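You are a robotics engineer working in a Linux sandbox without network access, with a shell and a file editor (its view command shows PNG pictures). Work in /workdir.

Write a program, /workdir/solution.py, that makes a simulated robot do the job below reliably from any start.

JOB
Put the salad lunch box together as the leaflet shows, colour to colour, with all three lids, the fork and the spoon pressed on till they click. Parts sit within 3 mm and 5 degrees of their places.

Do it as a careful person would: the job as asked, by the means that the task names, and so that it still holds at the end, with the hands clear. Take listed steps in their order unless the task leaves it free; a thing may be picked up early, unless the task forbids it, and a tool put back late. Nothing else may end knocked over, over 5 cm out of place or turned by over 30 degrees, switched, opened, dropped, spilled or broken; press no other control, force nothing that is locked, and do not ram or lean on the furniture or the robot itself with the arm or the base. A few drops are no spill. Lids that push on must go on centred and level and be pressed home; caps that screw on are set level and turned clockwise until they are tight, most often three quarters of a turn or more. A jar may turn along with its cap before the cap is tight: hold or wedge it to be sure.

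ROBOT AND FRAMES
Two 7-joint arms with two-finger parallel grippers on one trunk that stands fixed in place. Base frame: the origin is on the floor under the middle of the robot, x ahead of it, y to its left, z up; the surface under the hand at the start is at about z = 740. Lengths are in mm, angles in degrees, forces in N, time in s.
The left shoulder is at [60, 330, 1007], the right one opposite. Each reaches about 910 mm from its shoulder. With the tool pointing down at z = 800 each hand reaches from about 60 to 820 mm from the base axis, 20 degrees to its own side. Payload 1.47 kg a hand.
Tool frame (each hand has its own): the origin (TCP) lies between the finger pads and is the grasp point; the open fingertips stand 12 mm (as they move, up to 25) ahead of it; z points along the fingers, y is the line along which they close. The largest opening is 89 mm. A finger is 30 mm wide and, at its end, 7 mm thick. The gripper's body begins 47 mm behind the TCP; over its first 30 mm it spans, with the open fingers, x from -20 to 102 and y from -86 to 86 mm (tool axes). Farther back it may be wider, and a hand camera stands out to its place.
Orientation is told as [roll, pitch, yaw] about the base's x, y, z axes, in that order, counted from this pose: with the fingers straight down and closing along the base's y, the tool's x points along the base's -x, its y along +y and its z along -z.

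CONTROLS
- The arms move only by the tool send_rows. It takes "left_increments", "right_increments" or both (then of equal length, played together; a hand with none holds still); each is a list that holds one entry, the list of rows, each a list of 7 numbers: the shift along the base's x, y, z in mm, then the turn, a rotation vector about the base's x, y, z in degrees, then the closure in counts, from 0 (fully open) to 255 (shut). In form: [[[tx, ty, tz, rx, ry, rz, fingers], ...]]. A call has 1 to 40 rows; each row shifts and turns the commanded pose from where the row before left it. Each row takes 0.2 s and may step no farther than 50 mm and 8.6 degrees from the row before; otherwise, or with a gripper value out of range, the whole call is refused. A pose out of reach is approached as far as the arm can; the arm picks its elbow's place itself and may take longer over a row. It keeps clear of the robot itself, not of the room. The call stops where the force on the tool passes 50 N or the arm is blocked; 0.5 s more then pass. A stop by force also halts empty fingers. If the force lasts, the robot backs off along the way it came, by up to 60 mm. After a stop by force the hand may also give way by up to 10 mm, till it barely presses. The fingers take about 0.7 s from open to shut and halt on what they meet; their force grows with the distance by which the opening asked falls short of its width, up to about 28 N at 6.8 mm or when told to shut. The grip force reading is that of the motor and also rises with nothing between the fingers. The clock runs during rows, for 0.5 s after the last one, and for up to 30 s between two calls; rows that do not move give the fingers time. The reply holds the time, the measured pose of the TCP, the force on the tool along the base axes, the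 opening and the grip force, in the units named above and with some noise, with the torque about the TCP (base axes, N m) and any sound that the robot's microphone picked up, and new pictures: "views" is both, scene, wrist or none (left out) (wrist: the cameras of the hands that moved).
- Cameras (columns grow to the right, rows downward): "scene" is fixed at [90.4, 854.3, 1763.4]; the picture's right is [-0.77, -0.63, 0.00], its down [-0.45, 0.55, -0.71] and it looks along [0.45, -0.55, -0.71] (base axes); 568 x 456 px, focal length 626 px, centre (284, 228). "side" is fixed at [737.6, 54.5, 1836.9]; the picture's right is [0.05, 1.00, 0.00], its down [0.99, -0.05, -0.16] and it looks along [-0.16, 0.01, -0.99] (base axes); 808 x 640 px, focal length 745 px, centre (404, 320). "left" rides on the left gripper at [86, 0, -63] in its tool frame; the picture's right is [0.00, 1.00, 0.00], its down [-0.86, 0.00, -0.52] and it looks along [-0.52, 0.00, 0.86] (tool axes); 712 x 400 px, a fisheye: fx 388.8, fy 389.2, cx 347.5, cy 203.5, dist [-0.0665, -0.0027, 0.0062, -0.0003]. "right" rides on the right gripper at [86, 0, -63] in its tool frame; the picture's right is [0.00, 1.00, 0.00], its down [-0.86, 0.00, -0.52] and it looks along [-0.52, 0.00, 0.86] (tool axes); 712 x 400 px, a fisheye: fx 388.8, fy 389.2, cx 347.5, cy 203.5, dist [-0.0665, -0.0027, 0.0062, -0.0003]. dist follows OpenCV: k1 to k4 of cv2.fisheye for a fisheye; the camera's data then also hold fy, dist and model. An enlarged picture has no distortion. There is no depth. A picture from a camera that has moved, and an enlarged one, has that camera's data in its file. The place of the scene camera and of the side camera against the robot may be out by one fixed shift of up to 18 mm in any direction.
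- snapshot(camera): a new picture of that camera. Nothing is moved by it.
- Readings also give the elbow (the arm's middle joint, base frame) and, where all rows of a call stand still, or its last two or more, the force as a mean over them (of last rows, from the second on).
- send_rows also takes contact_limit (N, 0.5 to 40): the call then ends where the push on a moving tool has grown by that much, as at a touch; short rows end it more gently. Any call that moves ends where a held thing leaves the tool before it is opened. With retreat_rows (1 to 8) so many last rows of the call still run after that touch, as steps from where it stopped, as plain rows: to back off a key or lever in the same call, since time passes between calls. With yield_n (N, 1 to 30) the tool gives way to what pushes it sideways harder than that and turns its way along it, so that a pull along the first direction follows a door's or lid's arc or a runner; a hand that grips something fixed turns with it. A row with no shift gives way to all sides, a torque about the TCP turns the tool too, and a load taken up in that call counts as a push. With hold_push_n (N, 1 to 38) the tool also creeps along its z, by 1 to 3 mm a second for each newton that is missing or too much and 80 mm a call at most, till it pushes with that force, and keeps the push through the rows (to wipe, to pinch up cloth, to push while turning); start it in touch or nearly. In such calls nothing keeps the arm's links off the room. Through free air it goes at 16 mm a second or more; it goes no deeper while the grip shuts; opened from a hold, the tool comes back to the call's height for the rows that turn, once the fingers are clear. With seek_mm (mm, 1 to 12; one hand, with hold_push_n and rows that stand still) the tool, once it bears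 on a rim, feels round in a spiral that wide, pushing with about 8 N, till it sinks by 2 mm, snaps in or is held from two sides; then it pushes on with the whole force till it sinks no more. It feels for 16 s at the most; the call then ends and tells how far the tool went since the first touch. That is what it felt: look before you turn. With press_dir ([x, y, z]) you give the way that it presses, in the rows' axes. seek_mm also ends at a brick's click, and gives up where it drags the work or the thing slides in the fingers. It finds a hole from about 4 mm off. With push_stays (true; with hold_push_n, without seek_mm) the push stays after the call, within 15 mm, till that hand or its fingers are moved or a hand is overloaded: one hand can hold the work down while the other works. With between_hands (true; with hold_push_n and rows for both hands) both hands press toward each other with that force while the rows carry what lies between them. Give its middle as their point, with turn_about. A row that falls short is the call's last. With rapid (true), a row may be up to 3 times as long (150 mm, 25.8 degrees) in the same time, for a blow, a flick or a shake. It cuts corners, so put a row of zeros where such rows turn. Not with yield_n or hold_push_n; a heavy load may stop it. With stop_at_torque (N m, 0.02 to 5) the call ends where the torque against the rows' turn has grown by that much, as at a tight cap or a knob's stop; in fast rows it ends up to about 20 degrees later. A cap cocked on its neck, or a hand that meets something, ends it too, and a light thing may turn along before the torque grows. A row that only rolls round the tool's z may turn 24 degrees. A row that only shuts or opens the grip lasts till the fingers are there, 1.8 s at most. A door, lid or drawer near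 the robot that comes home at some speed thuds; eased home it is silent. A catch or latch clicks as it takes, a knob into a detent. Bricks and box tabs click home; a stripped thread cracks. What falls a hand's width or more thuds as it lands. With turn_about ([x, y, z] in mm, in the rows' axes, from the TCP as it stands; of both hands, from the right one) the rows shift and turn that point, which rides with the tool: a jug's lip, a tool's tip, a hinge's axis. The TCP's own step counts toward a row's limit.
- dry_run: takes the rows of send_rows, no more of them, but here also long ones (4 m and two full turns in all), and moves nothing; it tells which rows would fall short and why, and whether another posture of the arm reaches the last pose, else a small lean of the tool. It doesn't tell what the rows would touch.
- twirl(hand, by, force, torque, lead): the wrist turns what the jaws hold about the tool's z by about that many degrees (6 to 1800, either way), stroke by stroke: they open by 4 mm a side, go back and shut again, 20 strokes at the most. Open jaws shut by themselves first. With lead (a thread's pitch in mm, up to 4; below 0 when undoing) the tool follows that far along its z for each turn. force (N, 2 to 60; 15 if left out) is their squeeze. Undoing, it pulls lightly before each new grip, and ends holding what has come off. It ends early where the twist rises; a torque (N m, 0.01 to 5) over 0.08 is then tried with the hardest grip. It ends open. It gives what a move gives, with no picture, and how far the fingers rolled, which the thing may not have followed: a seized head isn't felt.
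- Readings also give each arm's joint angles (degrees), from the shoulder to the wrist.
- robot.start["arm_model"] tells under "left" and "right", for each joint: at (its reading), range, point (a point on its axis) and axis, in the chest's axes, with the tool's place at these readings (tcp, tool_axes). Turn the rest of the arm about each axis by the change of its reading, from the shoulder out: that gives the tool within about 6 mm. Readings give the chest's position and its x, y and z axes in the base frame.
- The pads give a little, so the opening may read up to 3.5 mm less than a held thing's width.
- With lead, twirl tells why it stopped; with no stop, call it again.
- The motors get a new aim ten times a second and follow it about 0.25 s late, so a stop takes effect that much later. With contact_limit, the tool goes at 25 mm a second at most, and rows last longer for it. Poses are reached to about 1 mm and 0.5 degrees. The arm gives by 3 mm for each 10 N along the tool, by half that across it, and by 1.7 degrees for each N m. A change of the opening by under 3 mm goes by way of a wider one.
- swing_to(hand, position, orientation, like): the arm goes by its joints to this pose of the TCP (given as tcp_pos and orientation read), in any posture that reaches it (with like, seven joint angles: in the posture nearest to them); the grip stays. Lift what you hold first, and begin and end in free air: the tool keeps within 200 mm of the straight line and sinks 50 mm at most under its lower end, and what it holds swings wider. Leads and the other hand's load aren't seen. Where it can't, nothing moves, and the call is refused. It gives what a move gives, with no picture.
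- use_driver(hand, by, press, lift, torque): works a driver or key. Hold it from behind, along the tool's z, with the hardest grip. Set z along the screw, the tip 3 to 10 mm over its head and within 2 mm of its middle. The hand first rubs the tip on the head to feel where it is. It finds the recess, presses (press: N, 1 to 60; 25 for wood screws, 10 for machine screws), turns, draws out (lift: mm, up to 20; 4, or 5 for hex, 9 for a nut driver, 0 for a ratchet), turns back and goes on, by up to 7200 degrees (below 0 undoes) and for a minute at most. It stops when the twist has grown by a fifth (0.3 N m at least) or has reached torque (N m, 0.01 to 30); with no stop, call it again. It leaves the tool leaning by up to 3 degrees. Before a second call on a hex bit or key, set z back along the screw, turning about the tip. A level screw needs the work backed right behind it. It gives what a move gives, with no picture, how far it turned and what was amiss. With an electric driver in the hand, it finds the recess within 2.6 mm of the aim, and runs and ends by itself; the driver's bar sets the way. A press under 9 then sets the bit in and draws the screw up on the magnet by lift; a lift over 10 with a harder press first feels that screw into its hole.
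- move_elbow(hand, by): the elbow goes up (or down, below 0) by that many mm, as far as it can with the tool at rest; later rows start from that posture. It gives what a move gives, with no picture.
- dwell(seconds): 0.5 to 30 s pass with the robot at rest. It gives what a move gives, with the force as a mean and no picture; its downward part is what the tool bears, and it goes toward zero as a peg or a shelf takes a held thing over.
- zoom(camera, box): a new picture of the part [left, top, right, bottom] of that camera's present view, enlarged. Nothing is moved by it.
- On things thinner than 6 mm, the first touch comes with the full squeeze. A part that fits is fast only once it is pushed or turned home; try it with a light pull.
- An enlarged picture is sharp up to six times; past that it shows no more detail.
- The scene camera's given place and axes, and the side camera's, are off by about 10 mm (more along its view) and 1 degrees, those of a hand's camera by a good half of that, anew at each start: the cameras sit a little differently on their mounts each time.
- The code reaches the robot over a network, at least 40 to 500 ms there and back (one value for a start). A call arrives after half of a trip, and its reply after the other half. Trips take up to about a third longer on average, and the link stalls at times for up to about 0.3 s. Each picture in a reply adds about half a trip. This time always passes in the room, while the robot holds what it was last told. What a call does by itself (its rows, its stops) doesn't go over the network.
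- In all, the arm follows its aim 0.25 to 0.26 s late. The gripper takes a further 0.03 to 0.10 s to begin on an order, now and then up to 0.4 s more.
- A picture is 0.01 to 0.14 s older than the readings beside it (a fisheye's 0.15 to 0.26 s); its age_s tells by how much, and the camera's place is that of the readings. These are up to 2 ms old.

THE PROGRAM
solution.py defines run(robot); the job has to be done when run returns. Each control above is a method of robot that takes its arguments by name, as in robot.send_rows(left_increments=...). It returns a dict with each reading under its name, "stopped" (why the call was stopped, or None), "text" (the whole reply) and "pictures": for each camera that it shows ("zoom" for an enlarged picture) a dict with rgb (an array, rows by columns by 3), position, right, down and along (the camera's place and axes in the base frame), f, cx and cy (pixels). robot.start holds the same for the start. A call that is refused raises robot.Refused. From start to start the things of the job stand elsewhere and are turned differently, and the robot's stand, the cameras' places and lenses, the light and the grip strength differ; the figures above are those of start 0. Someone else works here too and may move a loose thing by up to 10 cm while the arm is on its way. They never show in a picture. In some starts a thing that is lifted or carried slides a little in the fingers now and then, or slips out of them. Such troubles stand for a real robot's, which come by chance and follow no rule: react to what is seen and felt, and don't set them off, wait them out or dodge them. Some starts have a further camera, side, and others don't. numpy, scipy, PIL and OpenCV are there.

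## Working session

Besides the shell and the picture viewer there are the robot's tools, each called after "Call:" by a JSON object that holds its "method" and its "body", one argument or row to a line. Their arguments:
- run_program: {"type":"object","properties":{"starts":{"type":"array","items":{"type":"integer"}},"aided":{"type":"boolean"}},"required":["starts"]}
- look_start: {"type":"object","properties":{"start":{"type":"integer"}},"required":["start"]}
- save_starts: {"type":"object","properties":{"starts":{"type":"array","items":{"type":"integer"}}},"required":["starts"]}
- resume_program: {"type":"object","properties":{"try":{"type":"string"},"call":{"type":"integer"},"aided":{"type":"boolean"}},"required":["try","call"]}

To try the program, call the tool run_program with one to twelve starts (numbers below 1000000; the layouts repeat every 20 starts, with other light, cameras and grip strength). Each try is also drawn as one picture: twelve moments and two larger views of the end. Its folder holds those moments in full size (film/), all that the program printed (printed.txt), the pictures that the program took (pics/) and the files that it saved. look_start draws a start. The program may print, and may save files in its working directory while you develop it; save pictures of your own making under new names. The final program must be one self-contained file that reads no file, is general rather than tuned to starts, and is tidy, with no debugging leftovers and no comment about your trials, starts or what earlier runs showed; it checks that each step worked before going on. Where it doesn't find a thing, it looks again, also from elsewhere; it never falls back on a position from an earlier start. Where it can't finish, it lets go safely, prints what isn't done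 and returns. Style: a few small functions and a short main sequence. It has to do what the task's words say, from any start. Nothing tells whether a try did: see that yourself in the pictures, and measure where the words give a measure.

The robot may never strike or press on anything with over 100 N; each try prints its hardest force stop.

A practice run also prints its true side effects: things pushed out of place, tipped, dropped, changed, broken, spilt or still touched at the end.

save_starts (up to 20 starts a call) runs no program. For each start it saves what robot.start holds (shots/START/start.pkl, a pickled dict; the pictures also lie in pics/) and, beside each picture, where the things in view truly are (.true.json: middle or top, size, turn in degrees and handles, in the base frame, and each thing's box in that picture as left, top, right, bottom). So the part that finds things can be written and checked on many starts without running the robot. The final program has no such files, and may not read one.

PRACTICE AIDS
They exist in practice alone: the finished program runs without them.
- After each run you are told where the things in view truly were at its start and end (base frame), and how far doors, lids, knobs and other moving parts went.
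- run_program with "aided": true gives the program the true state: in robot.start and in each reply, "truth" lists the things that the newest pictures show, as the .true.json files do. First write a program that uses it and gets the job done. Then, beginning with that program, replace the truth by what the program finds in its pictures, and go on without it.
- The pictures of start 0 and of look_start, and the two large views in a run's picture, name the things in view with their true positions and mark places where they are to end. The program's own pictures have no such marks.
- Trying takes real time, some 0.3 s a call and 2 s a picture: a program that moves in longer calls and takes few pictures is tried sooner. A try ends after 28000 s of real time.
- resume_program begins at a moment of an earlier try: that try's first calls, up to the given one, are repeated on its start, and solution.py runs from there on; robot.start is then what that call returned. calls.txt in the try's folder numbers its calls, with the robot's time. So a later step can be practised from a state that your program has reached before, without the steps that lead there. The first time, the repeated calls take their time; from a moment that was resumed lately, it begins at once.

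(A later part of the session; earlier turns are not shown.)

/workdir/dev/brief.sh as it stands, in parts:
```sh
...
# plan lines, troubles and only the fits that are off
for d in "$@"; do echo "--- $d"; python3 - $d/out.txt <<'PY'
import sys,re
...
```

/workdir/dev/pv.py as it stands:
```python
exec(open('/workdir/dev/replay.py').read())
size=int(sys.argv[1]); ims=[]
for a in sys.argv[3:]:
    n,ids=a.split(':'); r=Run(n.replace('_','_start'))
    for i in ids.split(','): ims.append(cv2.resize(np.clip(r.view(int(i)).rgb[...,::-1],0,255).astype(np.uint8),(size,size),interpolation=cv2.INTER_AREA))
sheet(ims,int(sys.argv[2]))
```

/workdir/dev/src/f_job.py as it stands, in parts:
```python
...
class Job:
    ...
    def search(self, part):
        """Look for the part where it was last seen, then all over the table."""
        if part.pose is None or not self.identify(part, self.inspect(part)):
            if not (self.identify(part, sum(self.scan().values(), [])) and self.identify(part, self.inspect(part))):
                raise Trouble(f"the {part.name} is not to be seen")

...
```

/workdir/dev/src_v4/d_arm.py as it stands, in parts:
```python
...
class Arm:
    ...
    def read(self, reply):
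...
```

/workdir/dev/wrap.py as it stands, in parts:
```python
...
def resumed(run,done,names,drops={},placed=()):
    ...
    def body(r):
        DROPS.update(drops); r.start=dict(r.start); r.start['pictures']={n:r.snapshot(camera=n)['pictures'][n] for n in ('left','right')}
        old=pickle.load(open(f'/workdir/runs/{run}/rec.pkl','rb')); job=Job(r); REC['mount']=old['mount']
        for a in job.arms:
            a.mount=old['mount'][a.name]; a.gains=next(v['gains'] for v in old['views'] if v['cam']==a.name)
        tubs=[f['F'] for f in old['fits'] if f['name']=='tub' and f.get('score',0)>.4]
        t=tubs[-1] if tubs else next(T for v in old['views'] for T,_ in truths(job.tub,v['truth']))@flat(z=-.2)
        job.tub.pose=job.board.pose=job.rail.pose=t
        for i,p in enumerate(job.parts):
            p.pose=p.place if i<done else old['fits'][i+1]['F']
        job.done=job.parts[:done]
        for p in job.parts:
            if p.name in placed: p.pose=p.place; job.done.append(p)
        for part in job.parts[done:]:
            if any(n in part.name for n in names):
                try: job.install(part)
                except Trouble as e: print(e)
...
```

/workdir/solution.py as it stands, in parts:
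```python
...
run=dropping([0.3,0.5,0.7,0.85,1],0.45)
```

Call:
{"method": "run_program", "body": {
  "starts": [160,161,162,163,164,168,172,175],
  "aided": true
}}

```text
start 160: the program ran to its end; ended at 799 s after 486 calls; force stops 0; side effects: none; picture: runs/024_start160/film.png
truly, at the start (base frame, mm): freezer pack middle [752.0, 282.0, 761.0], turned 0.0 degrees; freezer pack middle [735.0, 384.0, 761.0], turned -160.0 degrees; drain grid middle [557.0, 412.0, 765.0], turned 34.0 degrees; long divider middle [729.0, -50.0, 778.0], turned -90.0 degrees; short divider middle [717.0, 477.0, 778.0], turned 0.0 degrees; dressing pot middle [447.0, 238.0, 762.0], turned -23.0 degrees; crouton pot middle [602.0, 228.0, 774.0], turned 104.0 degrees; dressing lid middle [429.0, 72.0, 747.0], turned 62.0 degrees; crouton lid middle [461.0, -18.0, 747.0], turned 59.0 degrees; lunch box lid middle [667.0, -286.0, 767.0], turned 152.0 degrees; lunch fork middle [529.0, 149.0, 764.0], turned -90.0 degrees; lunch spoon middle [529.0, -31.0, 764.0], turned -90.0 degrees; green napkin middle [400.0, 783.0, 760.0], its own corners [[421.0, 768.0, 740.0], [383.0, 662.0, 741.0], [446.0, 743.0, 751.0], [382.0, 927.0, 741.0]], 18% lying open; lunch board middle [667.0, 112.0, 759.0], turned -90.0 degrees; red striped towel middle [655.0, 731.0, 759.0], its own corners [[630.0, 819.0, 753.0], [564.0, 699.0, 741.0], [642.0, 623.0, 742.0], [829.0, 771.0, 742.0]], 31% lying open; lunch tub middle [727.0, 112.0, 785.0], turned -90.0 degrees
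truly, at the end (base frame, mm): freezer pack middle [752.0, 281.0, 761.0], turned -1.0 degrees; freezer pack middle [716.0, 271.0, 795.0], turned 139.0 degrees; drain grid middle [557.0, 412.0, 765.0], turned 34.0 degrees; long divider middle [729.0, -50.0, 778.0], turned -90.0 degrees; short divider middle [717.0, 477.0, 778.0], turned 0.0 degrees; dressing pot middle [447.0, 238.0, 762.0], turned -23.0 degrees; crouton pot middle [602.0, 228.0, 774.0], turned 104.0 degrees; dressing lid middle [429.0, 72.0, 747.0], turned 62.0 degrees; crouton lid middle [461.0, -18.0, 747.0], turned 59.0 degrees; lunch box lid middle [667.0, -286.0, 767.0], turned 152.0 degrees; lunch fork middle [529.0, 149.0, 764.0], turned -90.0 degrees; lunch spoon middle [529.0, -31.0, 764.0], turned -90.0 degrees; red striped towel middle [655.0, 731.0, 759.0], its own corners [[630.0, 819.0, 753.0], [564.0, 699.0, 741.0], [642.0, 623.0, 742.0], [829.0, 771.0, 742.0]], 31% lying open; green napkin middle [400.0, 783.0, 760.0], its own corners [[421.0, 768.0, 740.0], [383.0, 662.0, 741.0], [446.0, 743.0, 751.0], [382.0, 927.0, 741.0]], 18% lying open

start 161: the program ran to its end; ended at 491 s after 259 calls; force stops 0; side effects: none; picture: runs/024_start161/film.png
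truly, at the start (base frame, mm): freezer pack middle [702.0, 282.0, 761.0], turned 0.0 degrees; freezer pack middle [644.0, 366.0, 761.0], turned 161.0 degrees; drain grid middle [445.0, 333.0, 765.0], turned 103.0 degrees; long divider middle [679.0, -50.0, 778.0], turned -90.0 degrees; short divider middle [667.0, 477.0, 778.0], turned 0.0 degrees; dressing pot middle [546.0, 507.0, 774.0], turned -35.0 degrees; crouton pot middle [393.0, 148.0, 762.0], turned 64.0 degrees; dressing lid middle [384.0, -51.0, 747.0], turned -84.0 degrees; crouton lid middle [542.0, 169.0, 759.0], turned 75.0 degrees; lunch box lid middle [642.0, -208.0, 767.0], turned 0.0 degrees; lunch fork middle [479.0, 149.0, 764.0], turned -90.0 degrees; lunch spoon middle [479.0, -31.0, 764.0], turned -90.0 degrees; lunch board middle [617.0, 112.0, 759.0], turned -90.0 degrees; lunch tub middle [677.0, 112.0, 785.0], turned -90.0 degrees
truly, at the end (base frame, mm): freezer pack middle [705.0, 289.0, 761.0], turned 3.0 degrees; freezer pack middle [662.0, 347.0, 761.0], turned -170.0 degrees; drain grid middle [445.0, 333.0, 765.0], turned 103.0 degrees; long divider middle [679.0, -50.0, 778.0], turned -90.0 degrees; short divider middle [667.0, 477.0, 778.0], turned 0.0 degrees; dressing pot middle [546.0, 507.0, 774.0], turned -35.0 degrees; crouton pot middle [393.0, 148.0, 762.0], turned 64.0 degrees; dressing lid middle [384.0, -51.0, 747.0], turned -84.0 degrees; crouton lid middle [542.0, 169.0, 759.0], turned 75.0 degrees; lunch box lid middle [642.0, -208.0, 767.0], turned 0.0 degrees; lunch fork middle [479.0, 149.0, 764.0], turned -90.0 degrees; lunch spoon middle [479.0, -31.0, 764.0], turned -90.0 degrees; lunch tub middle [677.0, 112.0, 785.0], turned -90.0 degrees; lunch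 board middle [617.0, 112.0, 759.0], turned -90.0 degrees; lunch leaflet middle [905.0, 124.0, 873.0], turned -90.0 degrees; red striped towel middle [605.0, 732.0, 759.0], its own corners [[580.0, 819.0, 753.0], [514.0, 699.0, 741.0], [592.0, 623.0, 742.0], [779.0, 771.0, 742.0]], 31% lying open

start 162: the program ran to its end; ended at 1548 s after 753 calls; force stops 0; side effects: none; picture: runs/024_start162/film.png
truly, at the start (base frame, mm): freezer pack middle [702.0, 282.0, 761.0], turned 0.0 degrees; freezer pack middle [702.0, 364.0, 761.0], turned 0.0 degrees; drain grid middle [539.0, 474.0, 765.0], turned -19.0 degrees; long divider middle [679.0, -50.0, 778.0], turned -90.0 degrees; short divider middle [667.0, 477.0, 778.0], turned 0.0 degrees; dressing pot middle [710.0, 432.0, 774.0], turned -167.0 degrees; crouton pot middle [428.0, 159.0, 762.0], turned -81.0 degrees; dressing lid middle [388.0, 43.0, 747.0], turned -38.0 degrees; crouton lid middle [484.0, 293.0, 759.0], turned 159.0 degrees; lunch box lid middle [623.0, -281.0, 767.0], turned 146.0 degrees; lunch fork middle [479.0, 149.0, 764.0], turned -90.0 degrees; lunch spoon middle [479.0, -31.0, 764.0], turned -90.0 degrees; lunch board middle [617.0, 112.0, 759.0], turned -90.0 degrees; lunch tub middle [677.0, 112.0, 785.0], turned -90.0 degrees
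truly, at the end (base frame, mm): freezer pack middle [639.0, 146.0, 765.0], turned -94.0 degrees; freezer pack middle [707.0, 140.0, 765.0], turned -94.0 degrees; drain grid middle [673.0, 144.0, 787.0], turned -94.0 degrees; long divider middle [669.0, 72.0, 782.0], turned -94.0 degrees; short divider middle [665.0, 34.0, 782.0], turned 176.0 degrees; dressing pot middle [626.0, 36.0, 778.0], turned 136.0 degrees; crouton pot middle [705.0, 30.0, 778.0], turned -73.0 degrees; dressing lid middle [626.0, 36.0, 797.0], turned -48.0 degrees; crouton lid middle [705.0, 30.0, 797.0], turned -172.0 degrees; lunch box lid middle [670.0, 101.0, 827.0], turned -94.0 degrees; lunch fork middle [479.0, 149.0, 764.0], turned -90.0 degrees; lunch spoon middle [686.0, 78.0, 826.0], turned -98.0 degrees; lunch tub middle [670.0, 101.0, 785.0], turned -94.0 degrees; lunch leaflet middle [907.0, 68.0, 873.0], turned -91.0 degrees; lunch board middle [617.0, 112.0, 759.0], turned -90.0 degrees

start 163: the program ran to its end; ended at 679 s after 448 calls; force stops 0; side effects: none; picture: runs/024_start163/film.png
truly, at the start (base frame, mm): freezer pack middle [702.0, 182.0, 761.0], turned 0.0 degrees; freezer pack middle [702.0, 264.0, 761.0], turned 0.0 degrees; drain grid middle [506.0, 327.0, 765.0], turned -175.0 degrees; long divider middle [679.0, -150.0, 778.0], turned -90.0 degrees; short divider middle [667.0, 377.0, 778.0], turned 0.0 degrees; dressing pot middle [409.0, -89.0, 762.0], turned 54.0 degrees; crouton pot middle [412.0, 109.0, 762.0], turned 28.0 degrees; dressing lid middle [549.0, 157.0, 759.0], turned -4.0 degrees; crouton lid middle [542.0, -88.0, 759.0], turned -90.0 degrees; lunch box lid middle [632.0, -347.0, 767.0], turned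 -32.0 degrees; lunch fork middle [479.0, 49.0, 764.0], turned -90.0 degrees; lunch spoon middle [479.0, -131.0, 764.0], turned -90.0 degrees; lunch board middle [617.0, 12.0, 759.0], turned -90.0 degrees; lunch tub middle [677.0, 12.0, 785.0], turned -90.0 degrees
truly, at the end (base frame, mm): freezer pack middle [731.0, 72.0, 803.0], turned -46.0 degrees; freezer pack middle [702.0, 264.0, 761.0], turned 0.0 degrees; drain grid middle [506.0, 327.0, 765.0], turned -175.0 degrees; long divider middle [679.0, -150.0, 778.0], turned -90.0 degrees; short divider middle [667.0, 377.0, 778.0], turned 0.0 degrees; dressing pot middle [409.0, -89.0, 762.0], turned 54.0 degrees; crouton pot middle [412.0, 109.0, 762.0], turned 28.0 degrees; dressing lid middle [549.0, 157.0, 759.0], turned -4.0 degrees; crouton lid middle [542.0, -88.0, 759.0], turned -90.0 degrees; lunch box lid middle [632.0, -347.0, 767.0], turned -32.0 degrees; lunch fork middle [479.0, 49.0, 764.0], turned -90.0 degrees; lunch spoon middle [479.0, -131.0, 764.0], turned -90.0 degrees; red striped towel middle [605.0, 632.0, 759.0], its own corners [[580.0, 719.0, 753.0], [514.0, 599.0, 741.0], [592.0, 523.0, 742.0], [778.0, 671.0, 742.0]], 31% lying open; green napkin middle [350.0, 683.0, 760.0], its own corners [[371.0, 668.0, 740.0], [333.0, 562.0, 741.0], [396.0, 643.0, 751.0], [332.0, 827.0, 741.0]], 18% lying open

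start 164: the program ran to its end; ended at 1178 s after 651 calls; force stops 0; side effects: none; picture: runs/024_start164/film.png
truly, at the start (base frame, mm): freezer pack middle [727.0, 291.0, 761.0], turned 6.0 degrees; freezer pack middle [752.0, 364.0, 761.0], turned 0.0 degrees; drain grid middle [565.0, 406.0, 765.0], turned 141.0 degrees; long divider middle [729.0, -50.0, 778.0], turned -90.0 degrees; short divider middle [717.0, 477.0, 778.0], turned 0.0 degrees; dressing pot middle [583.0, 189.0, 774.0], turned 111.0 degrees; crouton pot middle [468.0, 248.0, 762.0], turned -61.0 degrees; dressing lid middle [445.0, 19.0, 747.0], turned -128.0 degrees; crouton lid middle [457.0, -66.0, 747.0], turned -85.0 degrees; lunch box lid middle [639.0, -282.0, 767.0], turned 160.0 degrees; lunch fork middle [529.0, 149.0, 764.0], turned -90.0 degrees; lunch spoon middle [529.0, -31.0, 764.0], turned -90.0 degrees; lunch board middle [667.0, 112.0, 759.0], turned -90.0 degrees
truly, at the end (base frame, mm): freezer pack middle [750.0, 137.0, 769.0], turned -21.0 degrees; freezer pack middle [754.0, 364.0, 761.0], turned 0.0 degrees; drain grid middle [565.0, 406.0, 765.0], turned 141.0 degrees; long divider middle [729.0, -50.0, 778.0], turned -90.0 degrees; short divider middle [717.0, 477.0, 778.0], turned 0.0 degrees; dressing pot middle [583.0, 189.0, 774.0], turned 111.0 degrees; crouton pot middle [468.0, 248.0, 762.0], turned -61.0 degrees; dressing lid middle [445.0, 19.0, 747.0], turned -128.0 degrees; crouton lid middle [457.0, -66.0, 747.0], turned -85.0 degrees; lunch box lid middle [639.0, -282.0, 767.0], turned 160.0 degrees; lunch fork middle [529.0, 149.0, 764.0], turned -90.0 degrees; lunch spoon middle [529.0, -31.0, 764.0], turned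 -90.0 degrees; lunch tub middle [728.0, 112.0, 785.0], turned -91.0 degrees; lunch board middle [667.0, 112.0, 759.0], turned -90.0 degrees; lunch leaflet middle [958.0, 96.0, 873.0], turned -88.0 degrees; red striped towel middle [655.0, 731.0, 759.0], its own corners [[630.0, 819.0, 753.0], [564.0, 699.0, 741.0], [642.0, 623.0, 742.0], [829.0, 771.0, 742.0]], 31% lying open

start 168: the program ran to its end; ended at 1513 s after 968 calls; force stops 0; side effects: none; picture: runs/024_start168/film.png
truly, at the start (base frame, mm): freezer pack middle [695.0, 254.0, 761.0], turned 52.0 degrees; freezer pack middle [544.0, 255.0, 761.0], turned -16.0 degrees; drain grid middle [553.0, 447.0, 765.0], turned -75.0 degrees; long divider middle [679.0, -100.0, 778.0], turned -90.0 degrees; short divider middle [667.0, 427.0, 778.0], turned 0.0 degrees; dressing pot middle [407.0, 236.0, 762.0], turned -169.0 degrees; crouton pot middle [406.0, -86.0, 762.0], turned -37.0 degrees; dressing lid middle [560.0, -92.0, 759.0], turned 176.0 degrees; crouton lid middle [470.0, -204.0, 759.0], turned -163.0 degrees; lunch box lid middle [646.0, -353.0, 767.0], turned -70.0 degrees; lunch fork middle [479.0, 99.0, 764.0], turned -90.0 degrees; lunch spoon middle [479.0, -81.0, 764.0], turned -90.0 degrees; lunch board middle [617.0, 62.0, 759.0], turned -90.0 degrees; lunch tub middle [677.0, 62.0, 785.0], turned -90.0 degrees
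truly, at the end (base frame, mm): freezer pack middle [643.0, 104.0, 765.0], turned -90.0 degrees; freezer pack middle [709.0, 105.0, 765.0], turned -90.0 degrees; drain grid middle [676.0, 106.0, 787.0], turned -90.0 degrees; long divider middle [676.0, 33.0, 782.0], turned -90.0 degrees; short divider middle [695.0, 285.0, 753.0], turned 3.0 degrees; dressing pot middle [639.0, -6.0, 778.0], turned 173.0 degrees; crouton pot middle [717.0, -5.0, 778.0], turned -33.0 degrees; dressing lid middle [639.0, -6.0, 797.0], turned 136.0 degrees; crouton lid middle [717.0, -5.0, 797.0], turned -58.0 degrees; lunch box lid middle [646.0, -353.0, 767.0], turned -70.0 degrees; lunch fork middle [478.0, 99.0, 764.0], turned -90.0 degrees; lunch spoon middle [478.0, -81.0, 764.0], turned -90.0 degrees; lunch board middle [616.0, 62.0, 759.0], turned -90.0 degrees; lunch tub middle [677.0, 62.0, 785.0], turned -90.0 degrees; lunch leaflet middle [901.0, 76.0, 873.0], turned -90.0 degrees

start 172: the program ran to its end; ended at 1256 s after 920 calls; force stops 0; side effects: none; picture: runs/024_start172/film.png
truly, at the start (base frame, mm): freezer pack middle [702.0, 282.0, 761.0], turned 0.0 degrees; freezer pack middle [555.0, 287.0, 761.0], turned 9.0 degrees; drain grid middle [540.0, 429.0, 765.0], turned -131.0 degrees; long divider middle [679.0, -50.0, 778.0], turned -90.0 degrees; short divider middle [667.0, 477.0, 778.0], turned 0.0 degrees; dressing pot middle [426.0, 192.0, 762.0], turned -163.0 degrees; crouton pot middle [416.0, 68.0, 762.0], turned -27.0 degrees; dressing lid middle [554.0, 96.0, 759.0], turned -170.0 degrees; crouton lid middle [399.0, -43.0, 747.0], turned -49.0 degrees; lunch box lid middle [637.0, -235.0, 767.0], turned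 111.0 degrees; lunch fork middle [479.0, 149.0, 764.0], turned -90.0 degrees; lunch spoon middle [479.0, -31.0, 764.0], turned -90.0 degrees; lunch board middle [617.0, 112.0, 759.0], turned -90.0 degrees; lunch tub middle [677.0, 112.0, 785.0], turned -90.0 degrees
truly, at the end (base frame, mm): freezer pack middle [710.0, 155.0, 765.0], turned -90.0 degrees; freezer pack middle [643.0, 153.0, 765.0], turned -90.0 degrees; drain grid middle [677.0, 155.0, 787.0], turned 90.0 degrees; long divider middle [679.0, -50.0, 778.0], turned -90.0 degrees; short divider middle [667.0, 477.0, 778.0], turned 0.0 degrees; dressing pot middle [639.0, 45.0, 778.0], turned 167.0 degrees; crouton pot middle [716.0, 45.0, 778.0], turned -38.0 degrees; dressing lid middle [554.0, 96.0, 759.0], turned -170.0 degrees; crouton lid middle [628.0, 15.0, 786.0], turned -1.0 degrees; lunch box lid middle [637.0, -235.0, 767.0], turned 111.0 degrees; lunch fork middle [479.0, 149.0, 764.0], turned -90.0 degrees; lunch spoon middle [479.0, -31.0, 764.0], turned -90.0 degrees; lunch tub middle [677.0, 112.0, 785.0], turned -90.0 degrees; lunch board middle [617.0, 112.0, 759.0], turned -90.0 degrees; lunch leaflet middle [904.0, 117.0, 873.0], turned -91.0 degrees; red striped towel middle [605.0, 732.0, 759.0], its own corners [[580.0, 819.0, 753.0], [514.0, 699.0, 741.0], [592.0, 623.0, 742.0], [779.0, 771.0, 742.0]], 31% lying open

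start 175: the program ran to its end; ended at 617 s after 430 calls; force stops 0; side effects: none; picture: runs/024_start175/film.png
truly, at the start (base frame, mm): freezer pack middle [702.0, 132.0, 761.0], turned 0.0 degrees; freezer pack middle [702.0, 214.0, 761.0], turned 0.0 degrees; drain grid middle [455.0, 269.0, 765.0], turned -151.0 degrees; long divider middle [679.0, -200.0, 778.0], turned -90.0 degrees; short divider middle [667.0, 327.0, 778.0], turned 0.0 degrees; dressing pot middle [516.0, 123.0, 774.0], turned 93.0 degrees; crouton pot middle [544.0, 50.0, 774.0], turned -82.0 degrees; dressing lid middle [398.0, -135.0, 747.0], turned -46.0 degrees; crouton lid middle [395.0, 53.0, 747.0], turned -40.0 degrees; lunch box lid middle [645.0, -436.0, 767.0], turned -54.0 degrees; lunch fork middle [479.0, -1.0, 764.0], turned -90.0 degrees; lunch spoon middle [479.0, -181.0, 764.0], turned -90.0 degrees; lunch board middle [617.0, -38.0, 759.0], turned -90.0 degrees; lunch tub middle [677.0, -38.0, 785.0], turned -90.0 degrees
truly, at the end (base frame, mm): freezer pack middle [710.0, 4.0, 765.0], turned -90.0 degrees; freezer pack middle [658.0, 44.0, 778.0], turned 0.0 degrees; drain grid middle [455.0, 269.0, 765.0], turned -151.0 degrees; long divider middle [679.0, -200.0, 778.0], turned -90.0 degrees; short divider middle [667.0, 327.0, 778.0], turned 0.0 degrees; dressing pot middle [516.0, 123.0, 774.0], turned 93.0 degrees; crouton pot middle [544.0, 50.0, 774.0], turned -82.0 degrees; dressing lid middle [398.0, -135.0, 747.0], turned -46.0 degrees; crouton lid middle [395.0, 53.0, 747.0], turned -40.0 degrees; lunch box lid middle [645.0, -436.0, 767.0], turned -54.0 degrees; lunch fork middle [479.0, -1.0, 764.0], turned -90.0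 degrees; lunch spoon middle [479.0, -181.0, 764.0], turned -90.0 degrees; red striped towel middle [605.0, 582.0, 759.0], its own corners [[580.0, 669.0, 753.0], [514.0, 549.0, 741.0], [592.0, 473.0, 742.0], [778.0, 621.0, 742.0]], 31% lying open; green napkin middle [350.0, 633.0, 760.0], its own corners [[371.0, 618.0, 740.0], [333.0, 512.0, 741.0], [396.0, 593.0, 751.0], [332.0, 777.0, 741.0]], 18% lying open
```

```bash
cd /workdir/dev; cat > ev.sh <<'EOF'
#!/bin/bash
# only drops and troubles
for d in "$@"; do echo -n "--- ${d##*/}: "; grep -v -E '^ |^MISFIT|is not in the hand' $d/out.txt | grep -v -E '^== .* cost ' | grep -v -E 'push .* divider 4 \[0 0\]' | sed -E 's/^== //; s/ +/ /g; s/ (left|right) lean.*//' | cut -c1-70 | uniq -c | sed -E 's/^ *1 //; s/^ *//' | tr '\n' ';'; echo; done
EOF
chmod +x ev.sh; ./ev.sh ../runs/024_*; python3 - <<'EOF'
import pickle,re,glob,subprocess
a=[]
for d in sorted(glob.glob('/workdir/runs/024_*')):
    t=open(d+'/out.txt').read(); k=int(re.search(r' rec(\d+)',t[t.rindex('DROPPED'):])[1]); r=pickle.load(open(d+'/rec.pkl','rb')); f=r['fits'][k]
    a.append(d[-12:].replace('start','')+':%d'%f['views'][1]); print(d[-3:],k,f['name'],[(x['centre'],x['tilt']) for x in r['views'][f['views'][1]]['truth'] if x['name']==f['name']])
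subprocess.run(['python3','pv.py','330','4']+a)
EOF
```

```text
--- 024_start160: DROPPED freezer pack 1.0;7 the freezer pack is not to be seen;FAILED the freezer pack is not in its place;
--- 024_start161: DROPPED freezer pack 0.3;7 the hand met something above the freezer pack;FAILED the freezer pack is not in its place;
--- 024_start162: the freezer pack is no longer where it was;DROPPED freezer pack 0.85;DROPPED crouton pot 1.0;DROPPED dressing lid 0.85;DROPPED spoon 0.85;7 there is no way to take the spoon;FAILED the spoon is not in its place;
--- 024_start163: DROPPED freezer pack 0.85;the freezer pack is not to be seen;the freezer pack is no longer where it was;5 the freezer pack is not to be seen;FAILED the freezer pack is not in its place;
--- 024_start164: DROPPED freezer pack 0.85;set down freezer pack;the freezer pack does not go in;set down freezer pack;the freezer pack does not go in;set down freezer pack;the freezer pack does not go in;set down freezer pack;the freezer pack does not go in;set down freezer pack;the freezer pack does not go in;set down freezer pack;the freezer pack does not go in;set down freezer pack;the freezer pack does not go in;FAILED the freezer pack is not in its place;
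--- 024_start168: the freezer pack is no longer where it was;DROPPED freezer pack 0.5;DROPPED dressing pot 0.5;DROPPED dressing lid 1.0;DROPPED short divider 0.3;FAILED the short divider is not in its place;
--- 024_start172: DROPPED drain grid 0.85;2 there is no way to take the drain grid;the drain grid is no longer where it was;push drain grid 5 [ 0. 100.];the hand met something above the drain grid;push drain grid 5 [ 0. 100.];DROPPED crouton pot 1.0;DROPPED crouton lid 0.7;7 the crouton lid is not to be seen;FAILED the crouton lid is not in its place;
--- 024_start175: the freezer pack is no longer where it was;DROPPED freezer pack 1.0;there is no way to take the freezer pack;4 the freezer pack is not to be seen;FAILED the freezer pack is not in its place;
160 16 freezer pack [([752.0, 281.0, 761.0], 0), ([716.0, 271.0, 795.0], 90)]
161 16 freezer pack [([703.0, 291.0, 761.0], 0), ([662.0, 347.0, 761.0], 0)]
162 100 spoon []
163 16 freezer pack [([731.0, 72.0, 803.0], 53), ([702.0, 264.0, 761.0], 0)]
164 16 freezer pack [([740.0, 141.0, 769.0], 0), ([752.0, 364.0, 761.0], 0)]
168 85 short divider [([636.0, 286.0, 753.0], 90)]
172 66 crouton lid [([628.0, 15.0, 786.0], 97)]
175 26 freezer pack [([710.0, 4.0, 765.0], 0), ([656.0, 23.0, 777.0], 11)]
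```

View /tmp/m.png

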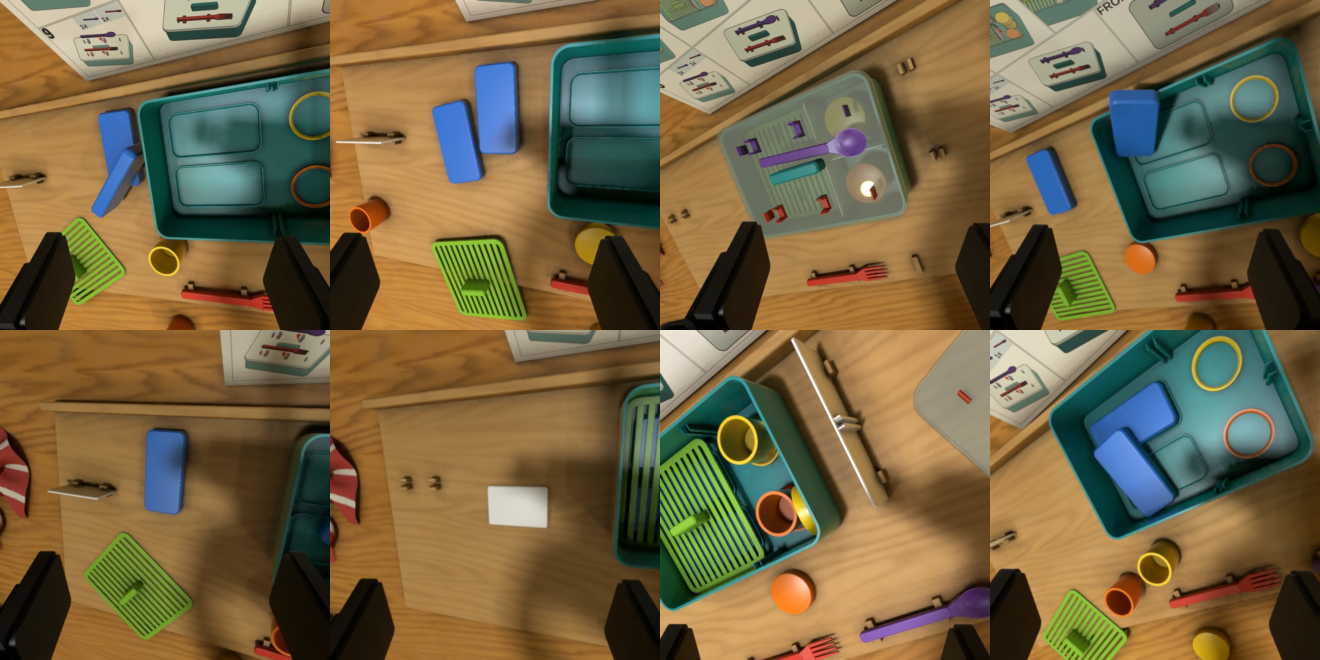

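```bash
cd /workdir/dev; n=$(grep -n DROPPED ../runs/024_start168/out.txt | tail -1 | cut -d: -f1); tail -n +$n ../runs/024_start168/out.txt | grep -v '^   #' | sed -E 's/ +/ /g' | cut -c1-130 | head -14;  tail -n +$n ../runs/024_start168/out.txt | grep -B7 'is not in the hand' | sed -n '6,22p' | sed -E 's/ M \[[^]]*\]//; s/ q \[[^]]*\]//' | cut -c1-170
```

```text
== DROPPED short divider 0.3
the short divider is not in the hand
 rec85 short divider [611. 286. 754. 90. -0. 90.] err [0.4 0.2 1.4] yaw -1.4 tilt 89.8/90 1.3s
 fit86 short divider v[134] s=0.56 d=[-0.2 0. 0.3 0. -0.2 0.1] PLATE [([636.0, 286.0, 753.0], -179.0, 90)]
 fit87 short divider v[135] s=0.59 d=[ 0.9 0.3 -0.4 -0.1 -0. 0. ] PLATE [([636.0, 286.0, 753.0], -179.0, 90)]
the short divider is not in the hand
 rec88 short divider [630. 286. 754. 90. 0. 90.] err [-0.2 -0.2 1.4] yaw 6.6 tilt 90.2/90 5.7s
 rec89 short divider [630. 286. 754. 90. -0. 90.] err [ 0.1 -0.2 1.2] yaw 6.6 tilt 90.0/90 1.4s
 fit90 short divider v[151] s=0.67 d=[-0.5 -0.1 0.5 0. -0.3 0.1] PLATE [([656.0, 286.0, 753.0], -7.0, 90)]
 fit91 short divider v[152] s=0.65 d=[ 0.5 0.2 -0.3 -0. -0. 0. ] PLATE [([656.0, 286.0, 753.0], -7.0, 90)]
the short divider is not in the hand
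 rec92 short divider [639. 286. 754. 90. -0. 90.] err [-0.2 0.7 1.2] yaw 7.1 tilt 90.1/90 6.5s
 rec93 short divider [639. 286. 754. 90. -0. 90.] err [-0. 0.7 1.1] yaw 7.0 tilt 90.1/90 1.6s
 fit94 short divider v[168] s=0.62 d=[-0.5 -0. 0.3 0. -0.2 0.1] PLATE [([665.0, 285.0, 753.0], -7.0, 90)]
   # 613 send l 983.8 [636.7, 250.1, 805.5] [0.0, -0.3, 89.6] F [0.14, 0.05, -0.32] w 73.7 0.0  
   # 614 send l 986.9 [636.6, 249.2, 777.3] [0.0, -0.3, 89.6] F [-0.05, 0.37, 0.01] w 73.7 0.1 {'contact_limit': 4} 
   # 615 send l 988.1 [636.6, 249.2, 777.4] [0.0, -0.3, 89.6] F [0.39, 0.16, -0.1] w 56.9 0.1  
   # 616 send l 990.3 [636.2, 249.9, 773.7] [0.0, -0.3, 89.6] F [-1.0, 0.4, -0.2] w 56.9 0.1 {'contact_limit': 1.5} stopped in row 7 (left hand): LIMIT
   # 617 send l 992.3 [637.2, 249.3, 778.8] [-0.6, -0.5, 89.6] F [-1.47, -0.12, 6.75] w 0.3 22.4  
   # 618 send l 994.4 [637.4, 249.4, 778.7] [-0.7, -0.4, 89.6] F [0.14, 0.13, 0.12] w 56.8 0.1  
   # 619 send l 997.2 [635.3, 249.0, 936.2] [-0.3, -0.2, 89.6] F [0.2, -0.4, -0.8] w 56.8 0.0  
the short divider is not in the hand
--
   # 682 send l 1090.1 [655.5, 249.8, 805.1] [0.1, -0.4, 89.6] F [0.0, 0.07, 0.07] w 73.7 0.1  
   # 683 send l 1093.1 [657.2, 249.7, 777.2] [0.1, -0.4, 89.6] F [0.0, -0.04, -0.1] w 73.7 0.1 {'contact_limit': 4} 
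   # 684 send l 1094.3 [657.2, 249.8, 777.3] [0.1, -0.4, 89.6] F [-0.23, -0.02, -0.08] w 56.8 0.0  
   # 685 send l 1096.5 [656.8, 250.2, 774.0] [0.1, -0.4, 89.6] F [0.4, -0.4, 0.5] w 56.8 0.1 {'contact_limit': 1.5} stopped in row 8 (left hand): LIMIT
   # 686 send l 1098.3 [658.5, 249.6, 779.0] [-0.2, -0.2, 89.6] F [-1.5, -0.11, 6.31] w 0.3 22.4  
   # 687 send l 1100.2 [658.4, 249.5, 778.8] [-0.3, -0.2, 89.6] F [0.06, 0.03, 0.3] w 57.0 0.0  
   # 688 send l 1103.1 [657.1, 249.4, 936.4] [0.3, -0.4, 89.6] F [0.4, 0.2, -0.5] w 57.0 0.1  
the short divider is not in the hand
```

```bash
cd /workdir/runs; for d in 019_start62 020_start69 022_start138 023_start148 024_start168; do echo $d; grep -A1 "'contact_limit': 1.5" $d/out.txt | grep -v '^--' | sed -E 's/ M \[[^]]*\]//; s/ q \[[^]]*\].*//; s/^ *# [0-9]+ send//' | paste - - | cut -c1-190; done
```

```text
019_start62
 r 263.2 [662.1, -109.0, 773.7] [0.3, 0.2, 179.6] F [0.7, 1.0, 0.4] w 57.4 0.3	 r 264.6 [662.4, -108.6, 774.5] [0.0, 0.1, 179.6] F [-0.24, 1.37, 1.9] w 52.1 22.8
 r 378.6 [662.5, -120.7, 773.8] [-0.2, 0.1, -179.9] F [-0.6, 0.2, 0.8] w 56.8 0.0	 r 380.6 [662.8, -120.5, 774.8] [-0.2, 0.1, -179.6] F [-0.37, -0.63, 1.81] w 51.9 22.6
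 r 486.6 [740.6, -120.4, 776.2] [0.5, 10.1, -179.9] F [-1.1, -0.7, -0.8] w 56.8 0.0	 r 488.5 [740.8, -119.8, 777.2] [0.4, 10.2, -179.9] F [-0.44, 0.4, 1.5] w 52.0 23.0
 r 591.6 [740.8, -120.0, 776.1] [0.0, 10.4, -179.4] F [-0.7, -0.2, -0.1] w 57.0 0.1	 r 593.6 [741.1, -119.7, 776.8] [0.0, 10.5, -179.4] F [-0.26, 0.14, 1.74] w 51.8 22.7
020_start69
 l 338.4 [614.6, 275.5, 777.1] [2.7, 9.0, 93.2] F [0.0, 0.2, 0.5] w 57.2 0.1	 l 339.6 [614.7, 275.5, 778.2] [2.7, 8.9, 93.2] F [-0.89, -0.06, 1.66] w 51.9 27.8
022_start138
 r 768.9 [744.7, -126.8, 791.1] [-14.1, 39.5, 170.9] F [-0.6, 0.1, 0.3] w 56.9 0.0	 r 770.7 [744.9, -126.8, 790.7] [-14.5, 39.3, 171.0] F [-0.91, -0.34, 0.58] w 0.1 16.5
 r 859.2 [616.1, -126.1, 785.1] [4.8, -5.1, -4.9] F [0.3, 0.3, 1.3] w 56.8 0.0	 r 860.8 [615.8, -126.1, 786.1] [5.0, -5.3, -4.9] F [-0.33, 0.29, 1.85] w 51.8 21.0
023_start148
024_start168
 l 990.3 [636.2, 249.9, 773.7] [0.0, -0.3, 89.6] F [-1.0, 0.4, -0.2] w 56.9 0.1	 l 992.3 [637.2, 249.3, 778.8] [-0.6, -0.5, 89.6] F [-1.47, -0.12, 6.75] w 0.3 22.4
 l 1096.5 [656.8, 250.2, 774.0] [0.1, -0.4, 89.6] F [0.4, -0.4, 0.5] w 56.8 0.1	 l 1098.3 [658.5, 249.6, 779.0] [-0.2, -0.2, 89.6] F [-1.5, -0.11, 6.31] w 0.3 22.4
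 l 1196.9 [664.7, 250.2, 773.9] [0.2, -0.3, 90.4] F [0.2, -0.3, 1.0] w 56.9 0.2	 l 1198.6 [666.5, 249.7, 779.1] [-0.2, -0.6, 90.4] F [-1.3, 0.07, 6.75] w 0.0 22.0
 l 1295.6 [667.2, 250.1, 773.8] [0.0, -0.5, 90.9] F [-0.6, 0.4, 0.6] w 57.3 0.2	 l 1297.5 [669.2, 249.6, 779.1] [-0.3, -0.2, 90.9] F [-1.59, 0.01, 6.97] w 0.0 22.0
 l 1398.5 [674.3, 248.9, 773.8] [-0.2, -0.4, 91.5] F [-0.8, -0.4, -0.2] w 57.0 0.1	 l 1400.1 [675.4, 248.1, 778.9] [-0.6, -0.3, 91.4] F [-1.77, -0.13, 6.99] w 0.0 22.4
 l 1500.2 [694.5, 249.3, 773.9] [0.1, -0.2, 90.4] F [0.6, 0.7, 0.2] w 57.1 0.0	 l 1502.0 [694.9, 249.2, 774.7] [0.0, -0.2, 90.4] F [-0.38, -0.01, 2.08] w 51.9 27.5
```

```bash
cd /workdir/runs; n=$(grep -n 'l 1502.0' 024_start168/out.txt | cut -d: -f1); tail -n +$n 024_start168/out.txt | sed -E 's/ M \[[^]]*\]//; s/ q \[[^]]*\]//; s/ +/ /g' | cut -c1-190 | head -30
```

```text
 # 962 send l 1502.0 [694.9, 249.2, 774.7] [0.0, -0.2, 90.4] F [-0.38, -0.01, 2.08] w 51.9 27.5 
 # 963 send l 1504.4 [695.5, 249.2, 881.7] [0.0, -0.2, 90.4] F [0.3, -0.6, 1.0] w 51.9 27.9 
 # 964 send l 1506.4 [695.8, 248.2, 948.4] [-0.7, -0.1, 90.4] F [-0.1, 0.6, 2.9] w 0.0 18.6 heard: thud | stopped in row 7 (left hand): the held thing left the tool; the commanded pose is no
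 # 965 swin l 1508.8 [540.4, 19.5, 980.0] [90.0, -0.1, 178.0] F [0.1, -0.1, 0.2] w 0.0 18.9 
 # 966 send l 1510.2 [539.8, 20.2, 930.0] [90.1, 0.0, 177.9] F [0.1, 0.25, -0.28] w 0.0 18.8 
 # 967 send l 1511.7 [539.8, 20.2, 930.0] [90.1, 0.0, 177.9] F [-0.01, -0.22, 0.12] w 57.1 0.0 
 # 968 send l 1512.9 [540.1, 20.3, 940.1] [90.1, 0.0, 177.9] F [-0.1, 0.0, 0.4] w 57.1 0.1 
the short divider is not in the hand
FAILED the short divider is not in its place
```

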